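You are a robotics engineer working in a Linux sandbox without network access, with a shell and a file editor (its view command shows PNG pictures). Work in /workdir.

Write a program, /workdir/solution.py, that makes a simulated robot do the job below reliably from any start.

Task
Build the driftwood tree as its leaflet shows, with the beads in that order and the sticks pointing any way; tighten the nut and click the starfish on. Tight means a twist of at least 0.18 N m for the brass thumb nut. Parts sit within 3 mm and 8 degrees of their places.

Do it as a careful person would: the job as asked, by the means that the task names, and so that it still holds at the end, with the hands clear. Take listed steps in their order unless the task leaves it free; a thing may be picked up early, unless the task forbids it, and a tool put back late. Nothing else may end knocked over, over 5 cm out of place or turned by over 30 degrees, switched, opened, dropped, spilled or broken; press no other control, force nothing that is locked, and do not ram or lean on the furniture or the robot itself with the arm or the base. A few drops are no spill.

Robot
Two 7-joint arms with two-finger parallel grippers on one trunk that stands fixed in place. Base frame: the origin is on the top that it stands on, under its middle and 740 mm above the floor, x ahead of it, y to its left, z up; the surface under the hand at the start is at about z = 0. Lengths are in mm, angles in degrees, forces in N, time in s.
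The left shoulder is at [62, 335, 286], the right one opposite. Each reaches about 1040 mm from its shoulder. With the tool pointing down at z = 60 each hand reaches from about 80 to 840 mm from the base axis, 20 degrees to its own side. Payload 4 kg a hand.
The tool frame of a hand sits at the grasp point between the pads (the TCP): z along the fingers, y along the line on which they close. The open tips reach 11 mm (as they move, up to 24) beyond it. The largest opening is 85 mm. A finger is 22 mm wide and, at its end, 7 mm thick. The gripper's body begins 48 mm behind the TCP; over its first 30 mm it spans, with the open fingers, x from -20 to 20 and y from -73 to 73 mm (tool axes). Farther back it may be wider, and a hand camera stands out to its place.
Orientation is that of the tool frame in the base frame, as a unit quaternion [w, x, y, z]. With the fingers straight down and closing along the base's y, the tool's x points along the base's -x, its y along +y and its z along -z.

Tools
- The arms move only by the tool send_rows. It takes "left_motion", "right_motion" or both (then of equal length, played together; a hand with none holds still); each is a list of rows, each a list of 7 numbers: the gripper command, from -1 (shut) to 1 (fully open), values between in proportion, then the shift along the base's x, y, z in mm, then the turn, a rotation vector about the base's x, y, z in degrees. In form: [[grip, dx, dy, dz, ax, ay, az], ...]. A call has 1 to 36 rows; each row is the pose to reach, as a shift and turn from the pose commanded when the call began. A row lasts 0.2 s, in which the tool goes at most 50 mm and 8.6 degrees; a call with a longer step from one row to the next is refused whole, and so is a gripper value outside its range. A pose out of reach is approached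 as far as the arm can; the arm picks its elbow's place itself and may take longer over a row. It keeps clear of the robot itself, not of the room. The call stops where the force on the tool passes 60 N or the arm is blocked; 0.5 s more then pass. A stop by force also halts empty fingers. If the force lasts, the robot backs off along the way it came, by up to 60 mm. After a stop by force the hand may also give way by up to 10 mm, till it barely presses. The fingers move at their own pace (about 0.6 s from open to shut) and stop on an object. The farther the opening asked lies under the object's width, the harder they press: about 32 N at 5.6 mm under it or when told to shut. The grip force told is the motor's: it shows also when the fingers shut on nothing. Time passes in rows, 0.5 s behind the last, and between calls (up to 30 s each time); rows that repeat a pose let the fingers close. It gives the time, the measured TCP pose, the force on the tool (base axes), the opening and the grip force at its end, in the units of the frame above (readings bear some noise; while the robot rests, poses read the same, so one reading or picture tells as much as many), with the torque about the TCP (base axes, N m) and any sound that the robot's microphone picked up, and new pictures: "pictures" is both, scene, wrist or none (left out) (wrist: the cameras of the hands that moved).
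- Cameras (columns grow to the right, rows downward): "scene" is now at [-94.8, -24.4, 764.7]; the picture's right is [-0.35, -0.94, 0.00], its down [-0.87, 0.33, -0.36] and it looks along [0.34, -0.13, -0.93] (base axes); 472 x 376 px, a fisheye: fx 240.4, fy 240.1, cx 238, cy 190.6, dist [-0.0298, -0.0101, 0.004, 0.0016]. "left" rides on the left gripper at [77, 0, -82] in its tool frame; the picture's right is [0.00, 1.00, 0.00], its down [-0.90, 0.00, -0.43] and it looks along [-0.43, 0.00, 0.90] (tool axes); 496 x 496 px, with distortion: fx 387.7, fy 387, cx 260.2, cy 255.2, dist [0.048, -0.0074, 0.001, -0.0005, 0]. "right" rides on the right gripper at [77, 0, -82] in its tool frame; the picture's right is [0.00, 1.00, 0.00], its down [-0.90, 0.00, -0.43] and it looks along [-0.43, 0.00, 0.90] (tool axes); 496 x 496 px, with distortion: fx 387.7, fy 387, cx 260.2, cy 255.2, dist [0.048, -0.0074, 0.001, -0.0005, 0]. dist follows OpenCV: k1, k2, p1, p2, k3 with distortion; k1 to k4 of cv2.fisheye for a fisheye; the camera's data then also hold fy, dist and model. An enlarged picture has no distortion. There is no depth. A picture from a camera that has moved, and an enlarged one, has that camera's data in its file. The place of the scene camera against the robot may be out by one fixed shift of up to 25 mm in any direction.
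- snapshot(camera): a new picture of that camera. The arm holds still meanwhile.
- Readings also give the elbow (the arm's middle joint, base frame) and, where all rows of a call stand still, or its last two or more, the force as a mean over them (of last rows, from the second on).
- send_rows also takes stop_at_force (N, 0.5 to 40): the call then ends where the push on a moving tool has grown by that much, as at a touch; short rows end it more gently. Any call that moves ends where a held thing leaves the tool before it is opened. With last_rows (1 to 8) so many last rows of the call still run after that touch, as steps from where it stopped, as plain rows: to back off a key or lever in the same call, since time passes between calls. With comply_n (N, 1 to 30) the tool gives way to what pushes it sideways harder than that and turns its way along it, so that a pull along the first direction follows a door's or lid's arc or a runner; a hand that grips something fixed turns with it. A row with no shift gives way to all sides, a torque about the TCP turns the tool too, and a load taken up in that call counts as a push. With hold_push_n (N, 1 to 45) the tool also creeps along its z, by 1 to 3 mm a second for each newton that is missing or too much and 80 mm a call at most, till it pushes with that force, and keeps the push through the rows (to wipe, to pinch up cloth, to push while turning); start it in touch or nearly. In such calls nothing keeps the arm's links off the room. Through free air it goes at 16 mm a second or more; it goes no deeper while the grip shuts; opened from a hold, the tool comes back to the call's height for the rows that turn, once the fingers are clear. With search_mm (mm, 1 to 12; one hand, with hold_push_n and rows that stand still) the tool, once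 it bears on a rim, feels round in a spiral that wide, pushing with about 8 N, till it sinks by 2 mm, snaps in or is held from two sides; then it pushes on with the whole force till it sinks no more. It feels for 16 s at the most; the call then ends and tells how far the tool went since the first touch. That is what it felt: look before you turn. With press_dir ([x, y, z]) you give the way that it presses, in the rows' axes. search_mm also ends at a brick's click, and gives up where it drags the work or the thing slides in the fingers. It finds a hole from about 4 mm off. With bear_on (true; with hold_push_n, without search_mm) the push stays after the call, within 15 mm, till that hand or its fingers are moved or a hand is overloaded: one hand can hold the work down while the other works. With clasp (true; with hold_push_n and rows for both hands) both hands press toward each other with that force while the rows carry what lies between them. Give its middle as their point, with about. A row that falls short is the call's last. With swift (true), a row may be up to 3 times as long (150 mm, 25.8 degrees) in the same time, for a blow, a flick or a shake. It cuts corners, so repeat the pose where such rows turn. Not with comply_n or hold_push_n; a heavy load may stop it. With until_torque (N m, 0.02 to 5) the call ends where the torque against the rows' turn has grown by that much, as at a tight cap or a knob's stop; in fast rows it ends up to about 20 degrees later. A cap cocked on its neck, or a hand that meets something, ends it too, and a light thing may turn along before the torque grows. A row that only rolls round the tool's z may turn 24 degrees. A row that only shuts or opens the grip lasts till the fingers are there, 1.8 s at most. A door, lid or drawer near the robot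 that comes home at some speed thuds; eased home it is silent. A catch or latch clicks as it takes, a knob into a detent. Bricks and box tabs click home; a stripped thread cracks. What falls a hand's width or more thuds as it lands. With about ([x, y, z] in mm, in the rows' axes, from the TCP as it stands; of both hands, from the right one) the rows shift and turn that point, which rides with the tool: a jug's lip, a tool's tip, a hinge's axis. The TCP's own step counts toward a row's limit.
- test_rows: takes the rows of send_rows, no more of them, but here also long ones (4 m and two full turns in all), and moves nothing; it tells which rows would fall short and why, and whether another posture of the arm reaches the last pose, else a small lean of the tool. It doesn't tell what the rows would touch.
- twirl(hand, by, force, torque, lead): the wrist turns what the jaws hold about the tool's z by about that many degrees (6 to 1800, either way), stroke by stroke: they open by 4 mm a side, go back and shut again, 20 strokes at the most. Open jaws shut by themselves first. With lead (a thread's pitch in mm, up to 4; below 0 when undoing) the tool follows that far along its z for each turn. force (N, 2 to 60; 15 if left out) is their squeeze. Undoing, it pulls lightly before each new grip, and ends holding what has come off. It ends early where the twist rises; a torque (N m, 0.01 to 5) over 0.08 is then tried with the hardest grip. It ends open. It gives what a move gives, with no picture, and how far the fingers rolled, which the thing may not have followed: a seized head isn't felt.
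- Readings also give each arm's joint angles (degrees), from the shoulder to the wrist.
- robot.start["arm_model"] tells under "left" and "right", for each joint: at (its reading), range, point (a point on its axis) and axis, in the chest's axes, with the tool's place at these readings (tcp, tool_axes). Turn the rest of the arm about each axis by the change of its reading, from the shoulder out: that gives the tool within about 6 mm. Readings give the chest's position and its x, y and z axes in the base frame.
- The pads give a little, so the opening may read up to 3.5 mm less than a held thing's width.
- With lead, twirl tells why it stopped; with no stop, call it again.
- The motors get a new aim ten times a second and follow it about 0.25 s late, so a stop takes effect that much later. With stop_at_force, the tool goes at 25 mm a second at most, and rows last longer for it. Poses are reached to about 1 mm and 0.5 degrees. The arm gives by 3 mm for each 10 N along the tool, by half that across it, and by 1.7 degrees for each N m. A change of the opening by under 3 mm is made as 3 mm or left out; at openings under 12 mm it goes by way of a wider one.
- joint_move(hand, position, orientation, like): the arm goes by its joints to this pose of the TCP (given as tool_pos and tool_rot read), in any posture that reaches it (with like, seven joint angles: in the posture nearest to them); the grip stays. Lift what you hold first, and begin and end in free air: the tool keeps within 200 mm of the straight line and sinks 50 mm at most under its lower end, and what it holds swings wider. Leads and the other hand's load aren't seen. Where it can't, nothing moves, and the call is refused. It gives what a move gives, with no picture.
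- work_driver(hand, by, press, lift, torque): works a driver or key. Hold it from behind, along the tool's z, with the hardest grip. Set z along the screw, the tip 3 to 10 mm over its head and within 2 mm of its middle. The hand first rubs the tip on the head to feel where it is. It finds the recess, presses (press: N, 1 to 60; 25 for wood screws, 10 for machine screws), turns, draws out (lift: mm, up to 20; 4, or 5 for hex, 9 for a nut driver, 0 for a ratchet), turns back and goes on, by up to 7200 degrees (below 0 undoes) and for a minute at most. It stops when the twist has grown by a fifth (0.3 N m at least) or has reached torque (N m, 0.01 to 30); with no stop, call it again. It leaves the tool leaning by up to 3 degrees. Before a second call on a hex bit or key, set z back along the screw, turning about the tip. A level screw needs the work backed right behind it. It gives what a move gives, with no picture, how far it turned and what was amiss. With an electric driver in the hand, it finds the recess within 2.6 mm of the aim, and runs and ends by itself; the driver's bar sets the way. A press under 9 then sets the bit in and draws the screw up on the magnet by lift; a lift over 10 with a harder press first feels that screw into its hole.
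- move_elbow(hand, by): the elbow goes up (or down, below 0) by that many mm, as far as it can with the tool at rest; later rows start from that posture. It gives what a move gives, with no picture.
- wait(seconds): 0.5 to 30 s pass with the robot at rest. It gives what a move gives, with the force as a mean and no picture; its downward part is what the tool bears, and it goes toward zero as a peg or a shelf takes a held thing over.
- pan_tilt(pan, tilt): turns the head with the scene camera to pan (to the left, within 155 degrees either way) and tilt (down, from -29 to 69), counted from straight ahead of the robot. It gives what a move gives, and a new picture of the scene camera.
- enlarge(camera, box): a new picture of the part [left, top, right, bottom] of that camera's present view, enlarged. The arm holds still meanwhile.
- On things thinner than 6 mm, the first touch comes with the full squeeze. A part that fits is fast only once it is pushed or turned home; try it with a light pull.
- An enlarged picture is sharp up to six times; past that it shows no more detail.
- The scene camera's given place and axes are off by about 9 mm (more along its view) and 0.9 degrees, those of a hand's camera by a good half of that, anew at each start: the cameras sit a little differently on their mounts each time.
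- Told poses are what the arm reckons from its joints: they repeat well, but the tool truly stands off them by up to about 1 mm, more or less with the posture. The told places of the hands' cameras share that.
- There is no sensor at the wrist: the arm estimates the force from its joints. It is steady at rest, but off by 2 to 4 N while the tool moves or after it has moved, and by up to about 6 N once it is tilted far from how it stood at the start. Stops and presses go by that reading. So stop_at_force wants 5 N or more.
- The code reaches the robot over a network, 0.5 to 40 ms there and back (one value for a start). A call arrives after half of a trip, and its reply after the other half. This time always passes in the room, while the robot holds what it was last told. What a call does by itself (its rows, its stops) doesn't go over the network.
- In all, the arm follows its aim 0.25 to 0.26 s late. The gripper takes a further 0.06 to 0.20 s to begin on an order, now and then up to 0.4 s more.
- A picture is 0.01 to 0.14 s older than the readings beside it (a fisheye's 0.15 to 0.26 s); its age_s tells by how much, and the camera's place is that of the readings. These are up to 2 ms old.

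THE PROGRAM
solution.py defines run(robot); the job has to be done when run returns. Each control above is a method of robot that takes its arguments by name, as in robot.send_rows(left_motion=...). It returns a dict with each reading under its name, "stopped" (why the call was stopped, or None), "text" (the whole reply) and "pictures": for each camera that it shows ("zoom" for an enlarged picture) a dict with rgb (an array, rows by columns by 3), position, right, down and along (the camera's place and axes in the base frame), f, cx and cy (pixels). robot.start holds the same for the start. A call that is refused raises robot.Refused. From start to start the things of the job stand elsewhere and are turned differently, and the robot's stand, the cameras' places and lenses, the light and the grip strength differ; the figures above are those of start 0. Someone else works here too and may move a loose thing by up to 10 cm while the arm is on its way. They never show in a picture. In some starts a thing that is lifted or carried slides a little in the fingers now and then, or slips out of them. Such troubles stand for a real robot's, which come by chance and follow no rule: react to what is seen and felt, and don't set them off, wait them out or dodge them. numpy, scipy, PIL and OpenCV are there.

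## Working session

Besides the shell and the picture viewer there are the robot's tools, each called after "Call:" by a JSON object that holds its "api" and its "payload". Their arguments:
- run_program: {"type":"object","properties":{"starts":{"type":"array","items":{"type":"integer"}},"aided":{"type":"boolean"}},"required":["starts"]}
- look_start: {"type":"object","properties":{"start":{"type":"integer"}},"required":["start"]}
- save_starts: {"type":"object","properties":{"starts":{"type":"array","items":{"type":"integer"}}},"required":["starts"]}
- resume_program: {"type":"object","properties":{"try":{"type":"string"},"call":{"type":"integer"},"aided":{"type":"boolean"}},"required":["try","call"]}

Start 0 reads:
time: 0.0
left_tool_pos: [538.6, 72.0, 317.3]
left_tool_rot: [0.0, 0.0, 1.0, 0.0]
left_wrist_force: [0.0, 0.0, 0.0]
left_ft_torque: [0.0, 0.0, 0.0]
left_gripper_width: 85.1
left_grasp_force: 0.2
left_joint angles: [16.2, 35.3, -25.1, 58.4, 14.2, 89.0, 142.5]
left_elbow: [292.9, 268.1, 631.2]
right_tool_pos: [524.8, -430.4, 274.6]
right_tool_rot: [0.0, 0.0, 1.0, -0.001]
right_wrist_force: [0.0, 0.0, 0.0]
right_ft_torque: [0.0, 0.0, 0.0]
right_gripper_width: 85.1
right_grasp_force: 0.1
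right_joint angles: [21.5, 31.1, 56.2, 82.9, -25.8, 79.6, -144.6]
right_elbow: [269.1, -255.8, 642.9]
chest position: [-0.1, 0.1, 285.7]
chest axes: [[1.0, 0.0, 0.0], [0.0, 1.0, 0.0], [0.0, 0.0, 1.0]]
head pan, tilt: [-20.5, 68.8]
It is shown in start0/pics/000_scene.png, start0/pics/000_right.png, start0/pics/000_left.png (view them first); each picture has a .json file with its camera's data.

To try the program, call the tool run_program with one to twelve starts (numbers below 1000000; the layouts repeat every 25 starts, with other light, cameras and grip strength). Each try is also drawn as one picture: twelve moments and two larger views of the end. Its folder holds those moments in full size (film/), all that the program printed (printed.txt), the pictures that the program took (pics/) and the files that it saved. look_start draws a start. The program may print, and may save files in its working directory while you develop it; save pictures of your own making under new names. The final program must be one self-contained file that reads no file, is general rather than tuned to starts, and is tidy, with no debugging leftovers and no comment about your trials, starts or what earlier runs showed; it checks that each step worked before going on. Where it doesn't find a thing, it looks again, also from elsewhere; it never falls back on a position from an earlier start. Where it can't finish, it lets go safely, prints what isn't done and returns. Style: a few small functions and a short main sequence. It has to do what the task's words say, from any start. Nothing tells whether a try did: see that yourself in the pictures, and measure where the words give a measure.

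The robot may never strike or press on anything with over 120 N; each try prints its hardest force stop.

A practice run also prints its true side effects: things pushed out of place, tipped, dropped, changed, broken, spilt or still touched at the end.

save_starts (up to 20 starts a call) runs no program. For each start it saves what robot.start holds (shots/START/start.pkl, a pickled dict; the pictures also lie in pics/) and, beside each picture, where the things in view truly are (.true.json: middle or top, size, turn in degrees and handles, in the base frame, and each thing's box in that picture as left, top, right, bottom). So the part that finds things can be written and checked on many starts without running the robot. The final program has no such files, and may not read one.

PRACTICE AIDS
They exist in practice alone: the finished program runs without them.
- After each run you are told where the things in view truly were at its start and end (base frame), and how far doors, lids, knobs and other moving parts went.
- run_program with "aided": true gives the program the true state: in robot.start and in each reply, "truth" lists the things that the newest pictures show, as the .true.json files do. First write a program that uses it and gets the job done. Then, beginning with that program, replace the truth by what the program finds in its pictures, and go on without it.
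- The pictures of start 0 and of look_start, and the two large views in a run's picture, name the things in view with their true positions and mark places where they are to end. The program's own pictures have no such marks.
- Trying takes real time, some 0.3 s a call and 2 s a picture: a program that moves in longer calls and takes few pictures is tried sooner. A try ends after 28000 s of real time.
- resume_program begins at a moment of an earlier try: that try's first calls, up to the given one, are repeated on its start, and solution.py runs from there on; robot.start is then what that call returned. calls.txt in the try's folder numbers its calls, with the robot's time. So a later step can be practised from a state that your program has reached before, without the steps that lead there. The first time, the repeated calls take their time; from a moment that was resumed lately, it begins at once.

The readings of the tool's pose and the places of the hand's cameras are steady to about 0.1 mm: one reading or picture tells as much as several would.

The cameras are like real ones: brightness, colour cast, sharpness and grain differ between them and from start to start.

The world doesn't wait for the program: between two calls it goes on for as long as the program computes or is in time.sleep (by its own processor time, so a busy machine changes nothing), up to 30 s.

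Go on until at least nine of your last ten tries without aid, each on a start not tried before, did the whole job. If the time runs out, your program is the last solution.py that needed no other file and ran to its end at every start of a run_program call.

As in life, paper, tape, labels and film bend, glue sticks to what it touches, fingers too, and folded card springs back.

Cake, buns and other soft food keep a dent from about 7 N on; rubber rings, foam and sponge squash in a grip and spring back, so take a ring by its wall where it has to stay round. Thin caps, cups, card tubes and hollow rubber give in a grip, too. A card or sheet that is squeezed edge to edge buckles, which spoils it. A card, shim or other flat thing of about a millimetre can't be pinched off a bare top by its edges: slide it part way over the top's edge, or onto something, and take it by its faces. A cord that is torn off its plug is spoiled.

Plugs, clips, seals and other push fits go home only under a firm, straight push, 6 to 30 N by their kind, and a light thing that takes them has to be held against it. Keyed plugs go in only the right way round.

```bash
cd /workdir; ls -laR . | head -50; cat start0/pics/*.json; nproc; free -g; python3 -V
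```

```text
.:
total 16
drwxr-xr-x  4 agent agent 4096 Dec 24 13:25 .
drwxr-xr-x 22 root  root  4096 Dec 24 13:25 ..
drwxr-xr-x  2 agent agent 4096 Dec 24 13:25 pics
drwxr-xr-x  3 agent agent 4096 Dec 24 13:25 start0

./pics:
total 8
drwxr-xr-x 2 agent agent 4096 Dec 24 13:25 .
drwxr-xr-x 4 agent agent 4096 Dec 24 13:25 ..

./start0:
total 12
drwxr-xr-x 3 agent agent 4096 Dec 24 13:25 .
drwxr-xr-x 4 agent agent 4096 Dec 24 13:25 ..
drwxr-xr-x 2 agent agent 4096 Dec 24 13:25 pics

./start0/pics:
total 852
drwxr-xr-x 2 agent agent   4096 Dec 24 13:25 .
drwxr-xr-x 3 agent agent   4096 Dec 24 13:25 ..
-rw-r--r-- 1 agent agent    266 Jan  1  1970 000_left.json
-rw-r--r-- 1 agent agent 309345 Jan  1  1970 000_left.png
-rw-r--r-- 1 agent agent    271 Jan  1  1970 000_right.json
-rw-r--r-- 1 agent agent 251558 Jan  1  1970 000_right.png
-rw-r--r-- 1 agent agent    270 Jan  1  1970 000_scene.json
-rw-r--r-- 1 agent agent 286149 Jan  1  1970 000_scene.png
{"position": [462.3, 72.2, 397.9], "right": [-0.0, 1.0, 0.0002], "down": [0.9029, -0.0001, 0.4298], "along": [0.4298, 0.0002, -0.9029], "f": 387.7, "cx": 260.2, "cy": 255.2, "fy": 387.0, "dist": [0.048, -0.0074, 0.001, -0.0005, 0], "model": "radial", "age_s": 0.076}{"position": [448.7, -430.3, 355.6], "right": [0.0004, 1.0, -0.0011], "down": [0.9026, 0.0001, 0.4306], "along": [0.4306, -0.0011, -0.9026], "f": 387.7, "cx": 260.2, "cy": 255.2, "fy": 387.0, "dist": [0.048, -0.0074, 0.001, -0.0005, 0], "model": "radial", "age_s": 0.078}{"position": [-94.8, -24.4, 764.7], "right": [-0.3506, -0.9365, 0.0], "down": [-0.8729, 0.3267, -0.3624], "along": [0.3394, -0.127, -0.932], "f": 240.4, "cx": 238.0, "cy": 190.6, "fy": 240.1, "dist": [-0.0298, -0.0101, 0.004, 0.0016], "model": "fisheye", "age_s": 0.239}2
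               total        used        free      shared  buff/cache   available
Mem:               3           0           3           0           0           3
Swap:              0           0           0
Python 3.13.15
```

View /workdir/start0/pics/000_scene.png

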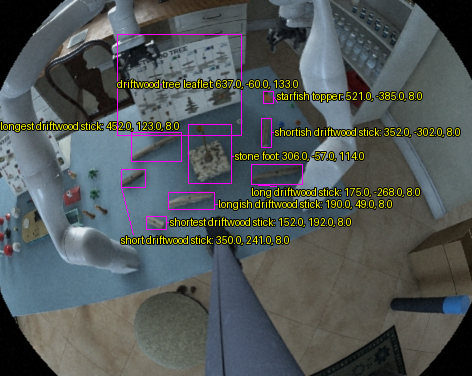

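View /workdir/start0/pics/000_right.png

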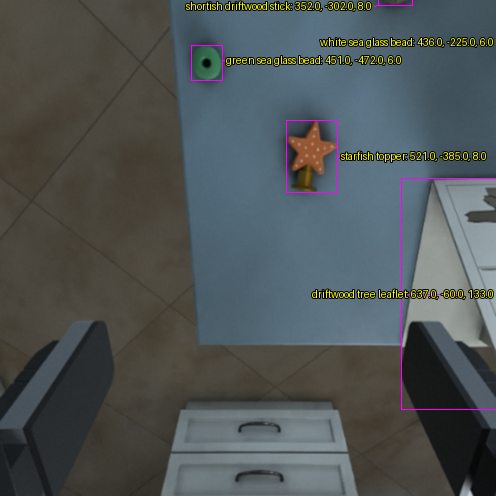

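View /workdir/start0/pics/000_left.png

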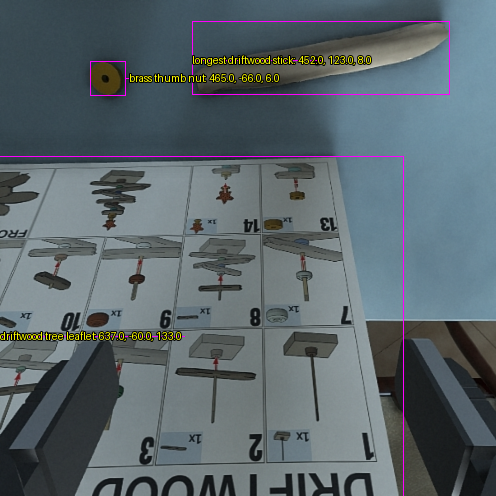

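Call:
{"api": "save_starts", "payload": {"starts": [0,1,2,3,4,5,6,7,8,9,10,11,12,13,14,15,16,17,18,19]}}

```text
shots/0: start.pkl, pics/000_scene.true.json, pics/000_right.true.json, pics/000_left.true.json
shots/1: start.pkl, pics/000_scene.true.json, pics/000_right.true.json, pics/000_left.true.json
shots/2: start.pkl, pics/000_scene.true.json, pics/000_right.true.json, pics/000_left.true.json
shots/3: start.pkl, pics/000_scene.true.json, pics/000_right.true.json, pics/000_left.true.json
shots/4: start.pkl, pics/000_scene.true.json, pics/000_right.true.json, pics/000_left.true.json
shots/5: start.pkl, pics/000_scene.true.json, pics/000_right.true.json, pics/000_left.true.json
shots/6: start.pkl, pics/000_scene.true.json, pics/000_right.true.json, pics/000_left.true.json
shots/7: start.pkl, pics/000_scene.true.json, pics/000_right.true.json, pics/000_left.true.json
shots/8: start.pkl, pics/000_scene.true.json, pics/000_right.true.json, pics/000_left.true.json
shots/9: start.pkl, pics/000_scene.true.json, pics/000_right.true.json, pics/000_left.true.json
shots/10: start.pkl, pics/000_scene.true.json, pics/000_right.true.json, pics/000_left.true.json
shots/11: start.pkl, pics/000_scene.true.json, pics/000_right.true.json, pics/000_left.true.json
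shots/12: start.pkl, pics/000_scene.true.json, pics/000_right.true.json, pics/000_left.true.json
shots/13: start.pkl, pics/000_scene.true.json, pics/000_right.true.json, pics/000_left.true.json
shots/14: start.pkl, pics/000_scene.true.json, pics/000_right.true.json, pics/000_left.true.json
shots/15: start.pkl, pics/000_scene.true.json, pics/000_right.true.json, pics/000_left.true.json
shots/16: start.pkl, pics/000_scene.true.json, pics/000_right.true.json, pics/000_left.true.json
shots/17: start.pkl, pics/000_scene.true.json, pics/000_right.true.json, pics/000_left.true.json
shots/18: start.pkl, pics/000_scene.true.json, pics/000_right.true.json, pics/000_left.true.json
shots/19: start.pkl, pics/000_scene.true.json, pics/000_right.true.json, pics/000_left.true.json
```

Call:
{"api": "look_start", "payload": {"start": 1}}

```text
time: 0.0
left_tool_pos: [450.0, 92.8, 304.3]
left_tool_rot: [0.001, 0.001, 1.0, 0.001]
left_wrist_force: [0.0, 0.0, 0.0]
left_ft_torque: [0.0, 0.0, 0.0]
left_gripper_width: 85.2
left_grasp_force: 0.0
left_joint angles: [14.2, 22.9, -25.8, 80.7, 10.0, 78.6, 140.0]
left_elbow: [218.2, 295.9, 674.0]
right_tool_pos: [379.7, -259.1, 356.5]
right_tool_rot: [0.0, 0.0, 1.0, 0.0]
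right_wrist_force: [0.0, 0.0, 0.0]
right_ft_torque: [0.0, 0.0, 0.0]
right_gripper_width: 85.2
right_grasp_force: 0.1
right_joint angles: [121.1, -28.9, 75.1, 96.8, 27.9, 91.1, 132.6]
right_elbow: [170.8, -493.9, 657.0]
chest position: [0.1, 0.0, 285.7]
chest axes: [[1.0, 0.0, 0.0], [0.0, 1.0, 0.0], [0.0, 0.0, 1.0]]
head pan, tilt: [28.5, 68.8]
pictures: runs/002_start1/pics/000_scene.png, runs/002_start1/pics/000_right.png, runs/002_start1/pics/000_left.png
```

```bash
cd /workdir; cat shots/0/pics/000_scene.true.json; echo; cat shots/0/pics/000_left.true.json; echo; cat shots/0/pics/000_right.true.json; python3 -c "
import pickle
d=pickle.load(open('shots/0/start.pkl','rb'))
for k,v in d.items():
    if k=='pictures':
        for c,p in v.items(): print(c,{a:(b if a!='rgb' else b.shape) for a,b in p.items()})
    else: print(k,v)
"; pip list 2>/dev/null
```

```text
{"time_s": 0.0, "things": [{"name": "stone foot", "centre": [306.0, -57.0, 114.0], "size": [125.0, 125.0, 227.0], "yaw": -87.0, "tilt": 0, "foot_top_z": [0.0, 227.0], "box": [188, 124, 231, 183]}, {"name": "longest driftwood stick", "centre": [452.0, 123.0, 8.0], "size": [225.0, 28.0, 16.0], "yaw": -81.0, "tilt": 0, "foot_top_z": [0.0, 16.0], "box": [131, 132, 181, 161]}, {"name": "green sea glass bead", "centre": [451.0, -472.0, 6.0], "size": [24.0, 24.0, 12.0], "yaw": -167.0, "tilt": 0, "foot_top_z": [0.0, 12.0]}, {"name": "long driftwood stick", "centre": [175.0, -268.0, 8.0], "size": [196.0, 28.0, 16.0], "yaw": 85.0, "tilt": 0, "foot_top_z": [0.0, 16.0], "box": [251, 164, 302, 184]}, {"name": "longish driftwood stick", "centre": [190.0, 49.0, 8.0], "size": [166.0, 30.0, 16.0], "yaw": -97.0, "tilt": 0, "foot_top_z": [0.0, 16.0], "box": [168, 192, 214, 209]}, {"name": "white sea glass bead", "centre": [436.0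, -225.0, 6.0], "size": [24.0, 24.0, 12.0], "yaw": 9.0, "tilt": 0, "foot_top_z": [0.0, 12.0]}, {"name": "shortish driftwood stick", "centre": [352.0, -302.0, 8.0], "size": [133.0, 29.0, 16.0], "yaw": 152.0, "tilt": 0, "foot_top_z": [0.0, 16.0], "box": [261, 118, 271, 147]}, {"name": "short driftwood stick", "centre": [350.0, 241.0, 8.0], "size": [106.0, 28.0, 16.0], "yaw": -74.0, "tilt": 0, "foot_top_z": [0.0, 16.0], "box": [121, 169, 145, 187]}, {"name": "shortest driftwood stick", "centre": [152.0, 192.0, 8.0], "size": [75.0, 29.0, 16.0], "yaw": 46.0, "tilt": 0, "foot_top_z": [0.0, 16.0], "box": [146, 216, 166, 229]}, {"name": "brass thumb nut", "centre": [465.0, -66.0, 6.0], "size": [27.0, 27.0, 11.0], "yaw": 88.0, "tilt": 0, "foot_top_z": [0.0, 11.0]}, {"name": "starfish topper", "centre": [521.0, -385.0, 8.0], "size": [53.0, 24.0, 62.0], "yaw": -97.0, "tilt": 97, "foot_top_z": [-7.0, 24.0], "box": [263, 91, 273, 103]}, {"name": "driftwood tree leaflet", "centre": [637.0, -60.0, 133.0], "size": [420.0, 193.0, 265.0], "yaw": -89.0, "tilt": 0, "foot_top_z": [0.0, 265.0], "box": [117, 34, 241, 135]}]}
{"time_s": 0.0, "things": [{"name": "stone foot", "centre": [306.0, -57.0, 114.0], "size": [125.0, 125.0, 227.0], "yaw": -87.0, "tilt": 0, "foot_top_z": [0.0, 227.0]}, {"name": "longest driftwood stick", "centre": [452.0, 123.0, 8.0], "size": [225.0, 28.0, 16.0], "yaw": -81.0, "tilt": 0, "foot_top_z": [0.0, 16.0], "box": [192, 21, 449, 94]}, {"name": "green sea glass bead", "centre": [451.0, -472.0, 6.0], "size": [24.0, 24.0, 12.0], "yaw": -167.0, "tilt": 0, "foot_top_z": [0.0, 12.0]}, {"name": "long driftwood stick", "centre": [175.0, -268.0, 8.0], "size": [196.0, 28.0, 16.0], "yaw": 85.0, "tilt": 0, "foot_top_z": [0.0, 16.0]}, {"name": "longish driftwood stick", "centre":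 [190.0, 49.0, 8.0], "size": [166.0, 30.0, 16.0], "yaw": -97.0, "tilt": 0, "foot_top_z": [0.0, 16.0]}, {"name": "white sea glass bead", "centre": [436.0, -225.0, 6.0], "size": [24.0, 24.0, 12.0], "yaw": 9.0, "tilt": 0, "foot_top_z": [0.0, 12.0]}, {"name": "shortish driftwood stick", "centre": [352.0, -302.0, 8.0], "size": [133.0, 29.0, 16.0], "yaw": 152.0, "tilt": 0, "foot_top_z": [0.0, 16.0]}, {"name": "short driftwood stick", "centre": [350.0, 241.0, 8.0], "size": [106.0, 28.0, 16.0], "yaw": -74.0, "tilt": 0, "foot_top_z": [0.0, 16.0]}, {"name": "shortest driftwood stick", "centre": [152.0, 192.0, 8.0], "size": [75.0, 29.0, 16.0], "yaw": 46.0, "tilt": 0, "foot_top_z": [0.0, 16.0]}, {"name": "brass thumb nut", "centre": [465.0, -66.0, 6.0], "size": [27.0, 27.0, 11.0], "yaw": 88.0, "tilt": 0, "foot_top_z": [0.0, 11.0], "box": [90, 61, 125, 95]}, {"name": "starfish topper", "centre": [521.0, -385.0, 8.0], "size": [53.0, 24.0, 62.0], "yaw": -97.0, "tilt": 97, "foot_top_z": [-7.0, 24.0]}, {"name": "driftwood tree leaflet", "centre": [637.0, -60.0, 133.0], "size": [420.0, 193.0, 265.0], "yaw": -89.0, "tilt": 0, "foot_top_z": [0.0, 265.0], "box": [-6, 156, 403, 521]}]}
{"time_s": 0.0, "things": [{"name": "stone foot", "centre": [306.0, -57.0, 114.0], "size": [125.0, 125.0, 227.0], "yaw": -87.0, "tilt": 0, "foot_top_z": [0.0, 227.0]}, {"name": "longest driftwood stick", "centre": [452.0, 123.0, 8.0], "size": [225.0, 28.0, 16.0], "yaw": -81.0, "tilt": 0, "foot_top_z": [0.0, 16.0]}, {"name": "green sea glass bead", "centre": [451.0, -472.0, 6.0], "size": [24.0, 24.0, 12.0], "yaw": -167.0, "tilt": 0, "foot_top_z": [0.0, 12.0], "box": [191, 45, 222, 80]}, {"name": "long driftwood stick", "centre": [175.0, -268.0, 8.0], "size": [196.0, 28.0, 16.0], "yaw": 85.0, "tilt": 0, "foot_top_z":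 [0.0, 16.0]}, {"name": "longish driftwood stick", "centre": [190.0, 49.0, 8.0], "size": [166.0, 30.0, 16.0], "yaw": -97.0, "tilt": 0, "foot_top_z": [0.0, 16.0]}, {"name": "white sea glass bead", "centre": [436.0, -225.0, 6.0], "size": [24.0, 24.0, 12.0], "yaw": 9.0, "tilt": 0, "foot_top_z": [0.0, 12.0], "box": [507, 23, 524, 58]}, {"name": "shortish driftwood stick", "centre": [352.0, -302.0, 8.0], "size": [133.0, 29.0, 16.0], "yaw": 152.0, "tilt": 0, "foot_top_z": [0.0, 16.0], "box": [378, -6, 412, 5]}, {"name": "short driftwood stick", "centre": [350.0, 241.0, 8.0], "size": [106.0, 28.0, 16.0], "yaw": -74.0, "tilt": 0, "foot_top_z": [0.0, 16.0]}, {"name": "shortest driftwood stick", "centre": [152.0, 192.0, 8.0], "size": [75.0, 29.0, 16.0], "yaw": 46.0, "tilt": 0, "foot_top_z": [0.0, 16.0]}, {"name": "brass thumb nut", "centre": [465.0, -66.0, 6.0], "size": [27.0, 27.0, 11.0], "yaw": 88.0, "tilt": 0, "foot_top_z": [0.0, 11.0]}, {"name": "starfish topper", "centre": [521.0, -385.0, 8.0], "size": [53.0, 24.0, 62.0], "yaw": -97.0, "tilt": 97, "foot_top_z": [-7.0, 24.0], "box": [286, 120, 337, 192]}, {"name": "driftwood tree leaflet", "centre": [637.0, -60.0, 133.0], "size": [420.0, 193.0, 265.0], "yaw": -89.0, "tilt": 0, "foot_top_z": [0.0, 265.0], "box": [401, 178, 523, 409]}]}stopped None
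text time: 0.0
left_tool_pos: [538.6, 72.0, 317.3]
left_tool_rot: [0.0, 0.0, 1.0, 0.0]
left_wrist_force: [0.0, 0.0, 0.0]
left_ft_torque: [0.0, 0.0, 0.0]
left_gripper_width: 85.1
left_grasp_force: 0.2
left_joint angles: [16.2, 35.3, -25.1, 58.4, 14.2, 89.0, 142.5]
left_elbow: [292.9, 268.1, 631.2]
right_tool_pos: [524.8, -430.4, 274.6]
right_tool_rot: [0.0, 0.0, 1.0, -0.001]
right_wrist_force: [0.0, 0.0, 0.0]
right_ft_torque: [0.0, 0.0, 0.0]
right_gripper_width: 85.1
right_grasp_force: 0.1
right_joint angles: [21.5, 31.1, 56.2, 82.9, -25.8, 79.6, -144.6]
right_elbow: [269.1, -255.8, 642.9]
chest position: [-0.1, 0.1, 285.7]
chest axes: [[1.0, 0.0, 0.0], [0.0, 1.0, 0.0], [0.0, 0.0, 1.0]]
head pan, tilt: [-20.5, 68.8]
time 0.0
left_tool_pos [538.6, 72.0, 317.3]
left_tool_rot [0.0, 0.0, 1.0, 0.0]
left_wrist_force [0.0, 0.0, 0.0]
left_ft_torque [0.0, 0.0, 0.0]
left_gripper_width 85.1
left_grasp_force 0.2
left_joint angles [16.2, 35.3, -25.1, 58.4, 14.2, 89.0, 142.5]
left_elbow [292.9, 268.1, 631.2]
right_tool_pos [524.8, -430.4, 274.6]
right_tool_rot [0.0, 0.0, 1.0, -0.001]
right_wrist_force [0.0, 0.0, 0.0]
right_ft_torque [0.0, 0.0, 0.0]
right_gripper_width 85.1
right_grasp_force 0.1
right_joint angles [21.5, 31.1, 56.2, 82.9, -25.8, 79.6, -144.6]
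right_elbow [269.1, -255.8, 642.9]
chest position [-0.1, 0.1, 285.7]
chest axes [[1.0, 0.0, 0.0], [0.0, 1.0, 0.0], [0.0, 0.0, 1.0]]
head pan, tilt [-20.5, 68.8]
scene {'position': array([-94.8, -24.4, 764.7]), 'right': array([-0.3506, -0.9365,  0.    ]), 'down': array([-0.8729,  0.3267, -0.3624]), 'along': array([ 0.3394, -0.127 , -0.932 ]), 'f': 240.4, 'cx': 238.0, 'cy': 190.6, 'fy': 240.1, 'dist': array([-0.0298, -0.0101,  0.004 ,  0.0016]), 'model': 'fisheye', 'age_s': 0.239, 'rgb': (376, 472, 3)}
right {'position': array([ 448.7, -430.3,  355.6]), 'right': array([ 4.0e-04,  1.0e+00, -1.1e-03]), 'down': array([9.026e-01, 1.000e-04, 4.306e-01]), 'along': array([ 0.4306, -0.0011, -0.9026]), 'f': 387.7, 'cx': 260.2, 'cy': 255.2, 'fy': 387.0, 'dist': array([ 0.048 , -0.0074,  0.001 , -0.0005,  0.    ]), 'model': 'radial', 'age_s': 0.078, 'rgb': (496, 496, 3)}
left {'position': array([462.3,  72.2, 397.9]), 'right': array([-0.e+00,  1.e+00,  2.e-04]), 'down': array([ 9.029e-01, -1.000e-04,  4.298e-01]), 'along': array([ 4.298e-01,  2.000e-04, -9.029e-01]), 'f': 387.7, 'cx': 260.2, 'cy': 255.2, 'fy': 387.0, 'dist': array([ 0.048 , -0.0074,  0.001 , -0.0005,  0.    ]), 'model': 'radial', 'age_s': 0.076, 'rgb': (496, 496, 3)}
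arm_model {'left': {'at': [16.24, 35.31, -25.12, 58.39, 14.21, 88.99, 142.54], 'range': [[-175.0, 175.0], [-126.0, 126.0], [-175.0, 175.0], [2.0, 145.0], [-175.0, 175.0], [-117.0, 117.0], [-175.0, 175.0]], 'point': [[60.0, 330.0, -128.3], [61.5, 335.2, 0.0], [180.0, 307.3, 171.7], [293.1, 268.3, 344.9], [454.8, 136.7, 342.8], [538.8, 72.2, 340.9], [538.6, 72.1, 173.4]], 'axis': [[0.0, 0.0, -1.0], [0.2797, 0.9601, 0.0], [0.5549, -0.1617, 0.816], [0.5859, 0.7723, -0.2454], [0.7938, -0.6079, -0.0179], [0.608, 0.7939, 0.0001], [-0.0002, 0.0003, -1.0]], 'slides': [False, False, False, False, False, False, False], 'tcp': [538.6, 72.1, 31.4], 'tool_axes': [[-1.0, -0.0003, 0.0002], [-0.0003, 1.0, 0.0003], [-0.0002, 0.0003, -1.0]]}, 'right': {'at': [21.54, 31.11, 56.19, 82.93, -25.85, 79.57, -144.61], 'range': [[-175.0, 175.0], [-126.0, 126.0], [-175.0, 175.0], [2.0, 145.0], [-175.0, 175.0], [-117.0, 117.0], [-175.0, 175.0]], 'point': [[60.0, -330.0, -128.3], [62.0, -335.0, 0.0], [165.4, -301.0, 180.2], [269.4, -256.2, 357.6], [439.4, -370.0, 317.3], [524.5, -430.2, 298.3], [524.7, -430.3, 130.8]], 'axis': [[0.0, 0.0, 1.0], [-0.3671, 0.9302, 0.0], [-0.4805, -0.1897, -0.8562], [0.4574, 0.7788, -0.4292], [-0.8017, 0.57, 0.1799], [0.5794, 0.815, -0.0004], [-0.0007, 0.001, 1.0]], 'slides': [False, False, False, False, False, False, False], 'tcp': [524.8, -430.4, -11.2], 'tool_axes': [[-1.0, 0.0003, -0.0007], [0.0003, 1.0, -0.001], [0.0007, -0.001, -1.0]]}}
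```

View /workdir/runs/002_start1/pics/000_scene.png

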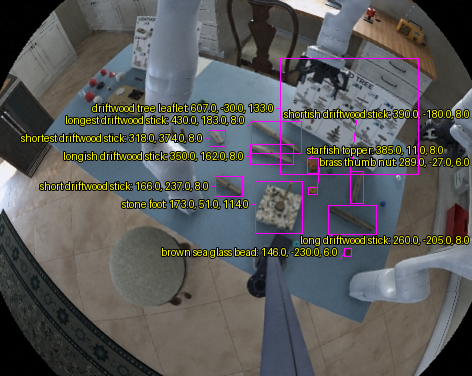

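Call:
{"api": "save_starts", "payload": {"starts": [20,21,22,23,24,25,26,27,28,29,50,51]}}

```text
shots/20: start.pkl, pics/000_scene.true.json, pics/000_right.true.json, pics/000_left.true.json
shots/21: start.pkl, pics/000_scene.true.json, pics/000_right.true.json, pics/000_left.true.json
shots/22: start.pkl, pics/000_scene.true.json, pics/000_right.true.json, pics/000_left.true.json
shots/23: start.pkl, pics/000_scene.true.json, pics/000_right.true.json, pics/000_left.true.json
shots/24: start.pkl, pics/000_scene.true.json, pics/000_right.true.json, pics/000_left.true.json
shots/25: start.pkl, pics/000_scene.true.json, pics/000_right.true.json, pics/000_left.true.json
shots/26: start.pkl, pics/000_scene.true.json, pics/000_right.true.json, pics/000_left.true.json
shots/27: start.pkl, pics/000_scene.true.json, pics/000_right.true.json, pics/000_left.true.json
shots/28: start.pkl, pics/000_scene.true.json, pics/000_right.true.json, pics/000_left.true.json
shots/29: start.pkl, pics/000_scene.true.json, pics/000_right.true.json, pics/000_left.true.json
shots/50: start.pkl, pics/000_scene.true.json, pics/000_right.true.json, pics/000_left.true.json
shots/51: start.pkl, pics/000_scene.true.json, pics/000_right.true.json, pics/000_left.true.json
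```

```bash
cd /workdir; mkdir -p dev; cat > dev/tab.py <<'E'
import json,glob,pickle,sys
for s in sorted(int(x.split('/')[1]) for x in glob.glob('shots/*')):
    T={}
    for c in ['scene','left','right']:
        for t in json.load(open(f'shots/{s}/pics/000_{c}.true.json'))['things']:
            T[t['name']]=t
    d=pickle.load(open(f'shots/{s}/start.pkl','rb'))
    print('==',s,d['left_tool_pos'],d['right_tool_pos'],d['head pan, tilt'],d['pictures']['scene']['position'],d['chest position'])
    for n,t in T.items(): print('   ',n,t['centre'],t['size'],t['yaw'],t['tilt'],t['foot_top_z'])
E
python3 dev/tab.py | head -150
```

```text
== 0 [538.6, 72.0, 317.3] [524.8, -430.4, 274.6] [-20.5, 68.8] [-94.8 -24.4 764.7] [-0.1, 0.1, 285.7]
    stone foot [306.0, -57.0, 114.0] [125.0, 125.0, 227.0] -87.0 0 [0.0, 227.0]
    longest driftwood stick [452.0, 123.0, 8.0] [225.0, 28.0, 16.0] -81.0 0 [0.0, 16.0]
    green sea glass bead [451.0, -472.0, 6.0] [24.0, 24.0, 12.0] -167.0 0 [0.0, 12.0]
    long driftwood stick [175.0, -268.0, 8.0] [196.0, 28.0, 16.0] 85.0 0 [0.0, 16.0]
    longish driftwood stick [190.0, 49.0, 8.0] [166.0, 30.0, 16.0] -97.0 0 [0.0, 16.0]
    white sea glass bead [436.0, -225.0, 6.0] [24.0, 24.0, 12.0] 9.0 0 [0.0, 12.0]
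    shortish driftwood stick [352.0, -302.0, 8.0] [133.0, 29.0, 16.0] 152.0 0 [0.0, 16.0]
    short driftwood stick [350.0, 241.0, 8.0] [106.0, 28.0, 16.0] -74.0 0 [0.0, 16.0]
    shortest driftwood stick [152.0, 192.0, 8.0] [75.0, 29.0, 16.0] 46.0 0 [0.0, 16.0]
    brass thumb nut [465.0, -66.0, 6.0] [27.0, 27.0, 11.0] 88.0 0 [0.0, 11.0]
    starfish topper [521.0, -385.0, 8.0] [53.0, 24.0, 62.0] -97.0 97 [-7.0, 24.0]
    driftwood tree leaflet [637.0, -60.0, 133.0] [420.0, 193.0, 265.0] -89.0 0 [0.0, 265.0]
== 1 [450.0, 92.8, 304.3] [379.7, -259.1, 356.5] [28.5, 68.8] [-98.8  33.2 764.7] [0.1, 0.0, 285.7]
    stone foot [173.0, 51.0, 114.0] [125.0, 125.0, 227.0] 7.0 0 [0.0, 227.0]
    longest driftwood stick [430.0, 183.0, 8.0] [225.0, 28.0, 16.0] -99.0 0 [0.0, 16.0]
    green sea glass bead [397.0, -61.0, 6.0] [24.0, 24.0, 12.0] 170.0 0 [0.0, 12.0]
    long driftwood stick [260.0, -205.0, 8.0] [196.0, 28.0, 16.0] -88.0 0 [0.0, 16.0]
    blue sea glass bead [380.0, -309.0, 6.0] [24.0, 24.0, 12.0] 38.0 0 [0.0, 12.0]
    longish driftwood stick [350.0, 162.0, 8.0] [166.0, 30.0, 16.0] -85.0 0 [0.0, 16.0]
    white sea glass bead [527.0, -355.0, 6.0] [24.0, 24.0, 12.0] 51.0 0 [0.0, 12.0]
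    shortish driftwood stick [390.0, -180.0, 8.0] [133.0, 29.0, 16.0] -175.0 0 [0.0, 16.0]
    brown sea glass bead [146.0, -230.0, 6.0] [24.0, 24.0, 12.0] -18.0 0 [0.0, 12.0]
    short driftwood stick [166.0, 237.0, 8.0] [106.0, 28.0, 16.0] 86.0 0 [0.0, 16.0]
    shortest driftwood stick [318.0, 374.0, 8.0] [75.0, 29.0, 16.0] 60.0 0 [0.0, 16.0]
    brass thumb nut [289.0, -27.0, 6.0] [27.0, 27.0, 11.0] -41.0 0 [0.0, 11.0]
    starfish topper [385.0, 11.0, 8.0] [53.0, 24.0, 62.0] 120.0 97 [-7.0, 24.0]
    driftwood tree leaflet [607.0, -30.0, 133.0] [420.0, 193.0, 265.0] -95.0 0 [0.0, 265.0]
== 2 [451.8, 87.0, 326.9] [500.1, -410.3, 260.7] [-18.8, 68.8] [-94.1 -22.4 764.8] [-0.0, -0.1, 285.9]
    stone foot [315.0, -27.0, 114.0] [125.0, 125.0, 227.0] -49.0 0 [0.0, 227.0]
    longest driftwood stick [508.0, 240.0, 8.0] [225.0, 28.0, 16.0] 163.0 0 [0.0, 16.0]
    long driftwood stick [294.0, -342.0, 8.0] [196.0, 28.0, 16.0] 102.0 0 [0.0, 16.0]
    longish driftwood stick [277.0, 289.0, 8.0] [166.0, 30.0, 16.0] -4.0 0 [0.0, 16.0]
    white sea glass bead [472.0, -298.0, 6.0] [24.0, 24.0, 12.0] -178.0 0 [0.0, 12.0]
    shortish driftwood stick [142.0, -27.0, 8.0] [133.0, 29.0, 16.0] -88.0 0 [0.0, 16.0]
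    brown sea glass bead [558.0, -348.0, 6.0] [24.0, 24.0, 12.0] 103.0 0 [0.0, 12.0]
    short driftwood stick [468.0, 98.0, 8.0] [106.0, 28.0, 16.0] -73.0 0 [0.0, 16.0]
    teal sea glass bead [400.0, -341.0, 6.0] [24.0, 24.0, 12.0] -145.0 0 [0.0, 12.0]
    shortest driftwood stick [159.0, 151.0, 8.0] [75.0, 29.0, 16.0] -64.0 0 [0.0, 16.0]
    brass thumb nut [330.0, 145.0, 6.0] [27.0, 27.0, 11.0] 64.0 0 [0.0, 11.0]
    starfish topper [427.0, -230.0, 8.0] [53.0, 24.0, 62.0] -120.0 97 [-7.0, 24.0]
    driftwood tree leaflet [631.0, -63.0, 133.0] [420.0, 193.0, 265.0] -90.0 0 [0.0, 265.0]
== 3 [376.2, -1.3, 268.2] [481.9, -557.1, 287.8] [-13.9, 51.7] [-64.1 -23.7 789.9] [0.2, 0.0, 286.0]
    stone foot [325.0, -62.0, 114.0] [125.0, 125.0, 227.0] -91.0 0 [0.0, 227.0]
    longest driftwood stick [458.0, 162.0, 8.0] [225.0, 28.0, 16.0] 96.0 0 [0.0, 16.0]
    green sea glass bead [468.0, -160.0, 6.0] [24.0, 24.0, 12.0] 46.0 0 [0.0, 12.0]
    long driftwood stick [261.0, -288.0, 8.0] [196.0, 28.0, 16.0] -93.0 0 [0.0, 16.0]
    blue sea glass bead [580.0, -467.0, 6.0] [24.0, 24.0, 12.0] -31.0 0 [0.0, 12.0]
    longish driftwood stick [89.0, 158.0, 8.0] [166.0, 30.0, 16.0] -179.0 0 [0.0, 16.0]
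    white sea glass bead [443.0, -335.0, 6.0] [24.0, 24.0, 12.0] 6.0 0 [0.0, 12.0]
    shortish driftwood stick [430.0, -403.0, 8.0] [133.0, 29.0, 16.0] -16.0 0 [0.0, 16.0]
    short driftwood stick [311.0, 116.0, 8.0] [106.0, 28.0, 16.0] -84.0 0 [0.0, 16.0]
    teal sea glass bead [486.0, -96.0, 6.0] [24.0, 24.0, 12.0] 173.0 0 [0.0, 12.0]
    shortest driftwood stick [94.0, 33.0, 8.0] [75.0, 29.0, 16.0] -116.0 0 [0.0, 16.0]
    brass thumb nut [164.0, -181.0, 6.0] [27.0, 27.0, 11.0] 178.0 0 [0.0, 11.0]
    starfish topper [359.0, -222.0, 8.0] [53.0, 24.0, 62.0] 155.0 97 [-10.0, 26.0]
    driftwood tree leaflet [631.0, -90.0, 133.0] [420.0, 193.0, 265.0] -90.0 0 [0.0, 265.0]
== 4 [489.0, 239.2, 257.8] [430.3, -161.7, 308.8] [-1.4, 44.9] [-51.9  -2.6 802.3] [0.1, -0.1, 285.8]
    stone foot [345.0, -49.0, 114.0] [125.0, 125.0, 227.0] -99.0 0 [0.0, 227.0]
    longest driftwood stick [438.0, 344.0, 8.0] [225.0, 28.0, 16.0] 98.0 0 [0.0, 16.0]
    green sea glass bead [471.0, -136.0, 6.0] [24.0, 24.0, 12.0] -92.0 0 [0.0, 12.0]
    long driftwood stick [214.0, -206.0, 8.0] [196.0, 28.0, 16.0] 88.0 0 [0.0, 16.0]
    blue sea glass bead [446.0, -212.0, 6.0] [24.0, 24.0, 12.0] -137.0 0 [0.0, 12.0]
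    longish driftwood stick [236.0, 201.0, 8.0] [166.0, 30.0, 16.0] 108.0 0 [0.0, 16.0]
    shortish driftwood stick [335.0, -209.0, 8.0] [133.0, 29.0, 16.0] -30.0 0 [0.0, 16.0]
    brown sea glass bead [484.0, -260.0, 6.0] [24.0, 24.0, 12.0] 92.0 0 [0.0, 12.0]
    short driftwood stick [331.0, 242.0, 8.0] [106.0, 28.0, 16.0] -119.0 0 [0.0, 16.0]
    teal sea glass bead [418.0, 86.0, 6.0] [24.0, 24.0, 12.0] 148.0 0 [0.0, 12.0]
    shortest driftwood stick [323.0, 377.0, 8.0] [75.0, 29.0, 16.0] -161.0 0 [0.0, 16.0]
    brass thumb nut [489.0, 145.0, 6.0] [27.0, 27.0, 11.0] -5.0 0 [0.0, 11.0]
    starfish topper [341.0, 110.0, 8.0] [53.0, 24.0, 62.0] 158.0 97 [-7.0, 24.0]
    driftwood tree leaflet [631.0, 10.0, 133.0] [420.0, 193.0, 265.0] -90.0 0 [0.0, 265.0]
    palm crown [350.0, 519.0, 15.0] [53.0, 55.0, 29.0] -90.0 0 [0.0, 29.0]
== 5 [432.2, 156.4, 265.4] [477.3, -259.7, 269.4] [23.9, 52.4] [-70.6  39.6 788.9] [0.1, 0.0, 285.8]
    stone foot [343.0, -53.0, 114.0] [125.0, 125.0, 227.0] 85.0 0 [0.0, 227.0]
    longest driftwood stick [394.0, 290.0, 8.0] [225.0, 28.0, 16.0] -87.0 0 [0.0, 16.0]
    green sea glass bead [477.0, -117.0, 6.0] [24.0, 24.0, 12.0] -69.0 0 [0.0, 12.0]
    long driftwood stick [208.0, 74.0, 8.0] [196.0, 28.0, 16.0] -98.0 0 [0.0, 16.0]
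    blue sea glass bead [147.0, -88.0, 6.0] [24.0, 24.0, 12.0] 74.0 0 [0.0, 12.0]
    longish driftwood stick [250.0, 261.0, 8.0] [166.0, 30.0, 16.0] 162.0 0 [0.0, 16.0]
    white sea glass bead [596.0, -268.0, 6.0] [24.0, 24.0, 12.0] -60.0 0 [0.0, 12.0]
    shortish driftwood stick [185.0, -203.0, 8.0] [133.0, 29.0, 16.0] 152.0 0 [0.0, 16.0]
    short driftwood stick [321.0, 130.0, 8.0] [106.0, 28.0, 16.0] -173.0 0 [0.0, 16.0]
    teal sea glass bead [421.0, 69.0, 6.0] [24.0, 24.0, 12.0] -156.0 0 [0.0, 12.0]
    shortest driftwood stick [204.0, 418.0, 8.0] [75.0, 29.0, 16.0] 88.0 0 [0.0, 16.0]
    brass thumb nut [363.0, -165.0, 6.0] [27.0, 27.0, 11.0] -172.0 0 [0.0, 11.0]
    starfish topper [484.0, 286.0, 8.0] [53.0, 24.0, 62.0] 42.0 97 [-7.0, 24.0]
    driftwood tree leaflet [630.0, -5.0, 133.0] [420.0, 193.0, 265.0] -93.0 0 [0.0, 265.0]
    palm trunk [260.0, 485.0, 37.0] [22.0, 22.0, 73.0] -90.0 0 [0.0, 73.0]
    palm crown [445.0, 519.0, 15.0] [53.0, 55.0, 29.0] -90.0 0 [0.0, 29.0]
== 6 [543.4, 13.2, 283.4] [513.2, -454.4, 308.5] [19.6, 68.8] [-94.5  23.4 764.8] [-0.0, -0.1, 285.9]
    stone foot [325.0, -113.0, 114.0] [125.0, 125.0, 227.0] -94.0 0 [0.0, 227.0]
    longest driftwood stick [461.0, 161.0, 8.0] [225.0, 28.0, 16.0] -84.0 0 [0.0, 16.0]
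    green sea glass bead [398.0, -279.0, 6.0] [24.0, 24.0, 12.0] -78.0 0 [0.0, 12.0]
    long driftwood stick [294.0, -337.0, 8.0] [196.0, 28.0, 16.0] -112.0 0 [0.0, 16.0]
    longish driftwood stick [128.0, 133.0, 8.0] [166.0, 30.0, 16.0] -119.0 0 [0.0, 16.0]
    white sea glass bead [431.0, -354.0, 6.0] [24.0, 24.0, 12.0] -104.0 0 [0.0, 12.0]
    shortish driftwood stick [444.0, -51.0, 8.0] [133.0, 29.0, 16.0] -77.0 0 [0.0, 16.0]
    brown sea glass bead [420.0, -411.0, 6.0] [24.0, 24.0, 12.0] -72.0 0 [0.0, 12.0]
    short driftwood stick [312.0, 70.0, 8.0] [106.0, 28.0, 16.0] -39.0 0 [0.0, 16.0]
    teal sea glass bead [459.0, -255.0, 6.0] [24.0, 24.0, 12.0] -171.0 0 [0.0, 12.0]
    shortest driftwood stick [237.0, 249.0, 8.0] [75.0, 29.0, 16.0] 107.0 0 [0.0, 16.0]
    brass thumb nut [503.0, -27.0, 6.0] [27.0, 27.0, 11.0] -87.0 0 [0.0, 11.0]
    starfish topper [199.0, -73.0, 8.0] [53.0, 24.0, 62.0] 71.0 97 [-7.0, 24.0]
    driftwood tree leaflet [641.0, -59.0, 133.0] [420.0, 193.0, 265.0] -91.0 0 [0.0, 265.0]
== 7 [535.6, 88.6, 290.6] [454.8, -297.6, 267.5] [3.3, 62.2] [-78.4   4.8 773.4] [0.1, 0.1, 285.9]
    stone foot [337.0, -13.0, 114.0] [125.0, 125.0, 227.0] -104.0 0 [0.0, 227.0]
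    longest driftwood stick [446.0, 344.0, 8.0] [225.0, 28.0, 16.0] 80.0 0 [0.0, 16.0]
    green sea glass bead [435.0, -378.0, 6.0] [24.0, 24.0, 12.0] 90.0 0 [0.0, 12.0]
    long driftwood stick [304.0, -226.0, 8.0] [196.0, 28.0, 16.0] -90.0 0 [0.0, 16.0]
    blue sea glass bead [445.0, -299.0, 6.0] [24.0, 24.0, 12.0] -37.0 0 [0.0, 12.0]
    longish driftwood stick [206.0, 204.0, 8.0] [166.0, 30.0, 16.0] 64.0 0 [0.0, 16.0]
    shortish driftwood stick [192.0, -83.0, 8.0] [133.0, 29.0, 16.0] 85.0 0 [0.0, 16.0]
    short driftwood stick [342.0, 181.0, 8.0] [106.0, 28.0, 16.0] 130.0 0 [0.0, 16.0]
    teal sea glass bead [470.0, -63.0, 6.0] [24.0, 24.0, 12.0] -92.0 0 [0.0, 12.0]
    shortest driftwood stick [301.0, 339.0, 8.0] [75.0, 29.0, 16.0] -25.0 0 [0.0, 16.0]
    brass thumb nut [489.0, -170.0, 6.0] [27.0, 27.0, 11.0] 87.0 0 [0.0, 11.0]
    starfish topper [402.0, -221.0, 8.0] [53.0, 24.0, 62.0] 75.0 97 [-7.0, 24.0]
    driftwood tree leaflet [608.0, 77.0, 133.0] [420.0, 193.0, 265.0] -89.0 0 [0.0, 265.0]
== 8 [543.0, -12.9, 338.9] [400.1, -368.0, 340.6] [-23.2, 45.0] [-60.7 -42.6 802.2] [-0.1, 0.1, 285.9]
    stone foot [280.0, -57.0, 114.0] [125.0, 125.0, 227.0] -115.0 0 [0.0, 227.0]
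    longest driftwood stick [490.0, 166.0, 8.0] [225.0, 28.0, 16.0] -171.0 0 [0.0, 16.0]
    green sea glass bead [491.0, -211.0, 6.0] [24.0, 24.0, 12.0] 10.0 0 [0.0, 12.0]
    long driftwood stick [268.0, -277.0, 8.0] [196.0, 28.0, 16.0] -92.0 0 [0.0, 16.0]
    blue sea glass bead [261.0, -409.0, 6.0] [24.0, 24.0, 12.0] -115.0 0 [0.0, 12.0]
    longish driftwood stick [174.0, 126.0, 8.0] [166.0, 30.0, 16.0] -111.0 0 [0.0, 16.0]
    white sea glass bead [374.0, -258.0, 6.0] [24.0, 24.0, 12.0] 149.0 0 [0.0, 12.0]
    shortish driftwood stick [156.0, -284.0, 8.0] [133.0, 29.0, 16.0] -85.0 0 [0.0, 16.0]
    brown sea glass bead [424.0, -268.0, 6.0] [24.0, 24.0, 12.0] 56.0 0 [0.0, 12.0]
    short driftwood stick [283.0, 208.0, 8.0] [106.0, 28.0, 16.0] 75.0 0 [0.0, 16.0]
    teal sea glass bead [509.0, -377.0, 6.0] [24.0, 24.0, 12.0] 0.0 0 [0.0, 12.0]
    shortest driftwood stick [425.0, -40.0, 8.0] [75.0, 29.0, 16.0] -113.0 0 [0.0, 16.0]
    brass thumb nut [321.0, -258.0, 6.0] [27.0, 27.0, 11.0] -125.0 0 [0.0, 11.0]
    starfish topper [433.0, -371.0, 8.0] [53.0, 24.0, 62.0] 50.0 97 [-7.0, 24.0]
    driftwood tree leaflet [635.0, -160.0, 133.0] [420.0, 193.0, 265.0] -90.0 0 [0.0, 265.0]
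== 9 [541.2, 45.0, 338.1] [513.7, -361.4, 316.7] [-10.7, 47.9] [-57.6 -19.3 796.7] [0.1, 0.1, 285.8]
    stone foot [333.0, 3.0, 114.0] [125.0, 125.0, 227.0] -92.0 0 [0.0, 227.0]
    longest driftwood stick [444.0, 217.0, 8.0] [225.0, 28.0, 16.0] 77.0 0 [0.0, 16.0]
    green sea glass bead [440.0, -126.0, 6.0] [24.0, 24.0, 12.0] 174.0 0 [0.0, 12.0]
    long driftwood stick [193.0, -225.0, 8.0] [196.0, 28.0, 16.0] 85.0 0 [0.0, 16.0]
    blue sea glass bead [406.0, -343.0, 6.0] [24.0, 24.0, 12.0] -167.0 0 [0.0, 12.0]
    longish driftwood stick [220.0, 290.0, 8.0] [166.0, 30.0, 16.0] 47.0 0 [0.0, 16.0]
    white sea glass bead [401.0, -232.0, 6.0] [24.0, 24.0, 12.0] 108.0 0 [0.0, 12.0]
    shortish driftwood stick [522.0, -280.0, 8.0] [133.0, 29.0, 16.0] -139.0 0 [0.0, 16.0]
    short driftwood stick [184.0, -31.0, 8.0] [106.0, 28.0, 16.0] 72.0 0 [0.0, 16.0]
    shortest driftwood stick [275.0, 126.0, 8.0] [75.0, 29.0, 16.0] 169.0 0 [0.0, 16.0]
    brass thumb nut [452.0, 25.0, 6.0] [27.0, 27.0, 11.0] 10.0 0 [0.0, 11.0]
    starfish topper [315.0, -222.0, 8.0] [53.0, 24.0, 62.0] -39.0 97 [-7.0, 24.0]
    driftwood tree leaflet [631.0, 10.0, 133.0] [420.0, 193.0, 265.0] -90.0 0 [0.0, 265.0]
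== 10 [540.3, -59.8, 329.8] [433.8, -501.2, 318.1] [-12.6, 59.9] [-76.4 -18.7 776.8] [-0.2, 0.1, 285.9]Traceback (most recent call last):
  File "/workdir/dev/tab.py", line 9, in <module>
    for n,t in T.items(): print('   ',n,t['centre'],t['size'],t['yaw'],t['tilt'],t['foot_top_z'])
                          ~~~~~^^^^^^^^^^^^^^^^^^^^^^^^^^^^^^^^^^^^^^^^^^^^^^^^^^^^^^^^^^^^^^^^^^
BrokenPipeError: [Errno 32] Broken pipe
```

```bash
cd /workdir; cat > dev/mont.py <<'E'
import pickle,numpy as np,cv2,sys
def mont(ims,cols):
    h=max(i.shape[0] for i in ims); w=max(i.shape[1] for i in ims)
    rows=(len(ims)+cols-1)//cols
    M=np.zeros((rows*h,cols*w,3),np.uint8)
    for k,i in enumerate(ims):
        M[(k//cols)*h:(k//cols)*h+i.shape[0],(k%cols)*w:(k%cols)*w+i.shape[1]]=i
    return M
if __name__=='__main__':
  for name,cam,ss in [('a','scene',range(0,12)),('b','scene',range(12,24)),('c','left',range(0,12)),('d','right',range(0,12))]:
    ims=[]
    for s in ss:
        d=pickle.load(open(f'shots/{s}/start.pkl','rb'))
        im=d['pictures'][cam]['rgb'][:,:,::-1].copy()
        cv2.putText(im,str(s),(5,25),0,0.9,(0,255,255),2)
        ims.append(im)
    cv2.imwrite(f'dev/m_{name}.png',mont(ims,4))
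E
python3 dev/mont.py
```

```text
(no output)
```

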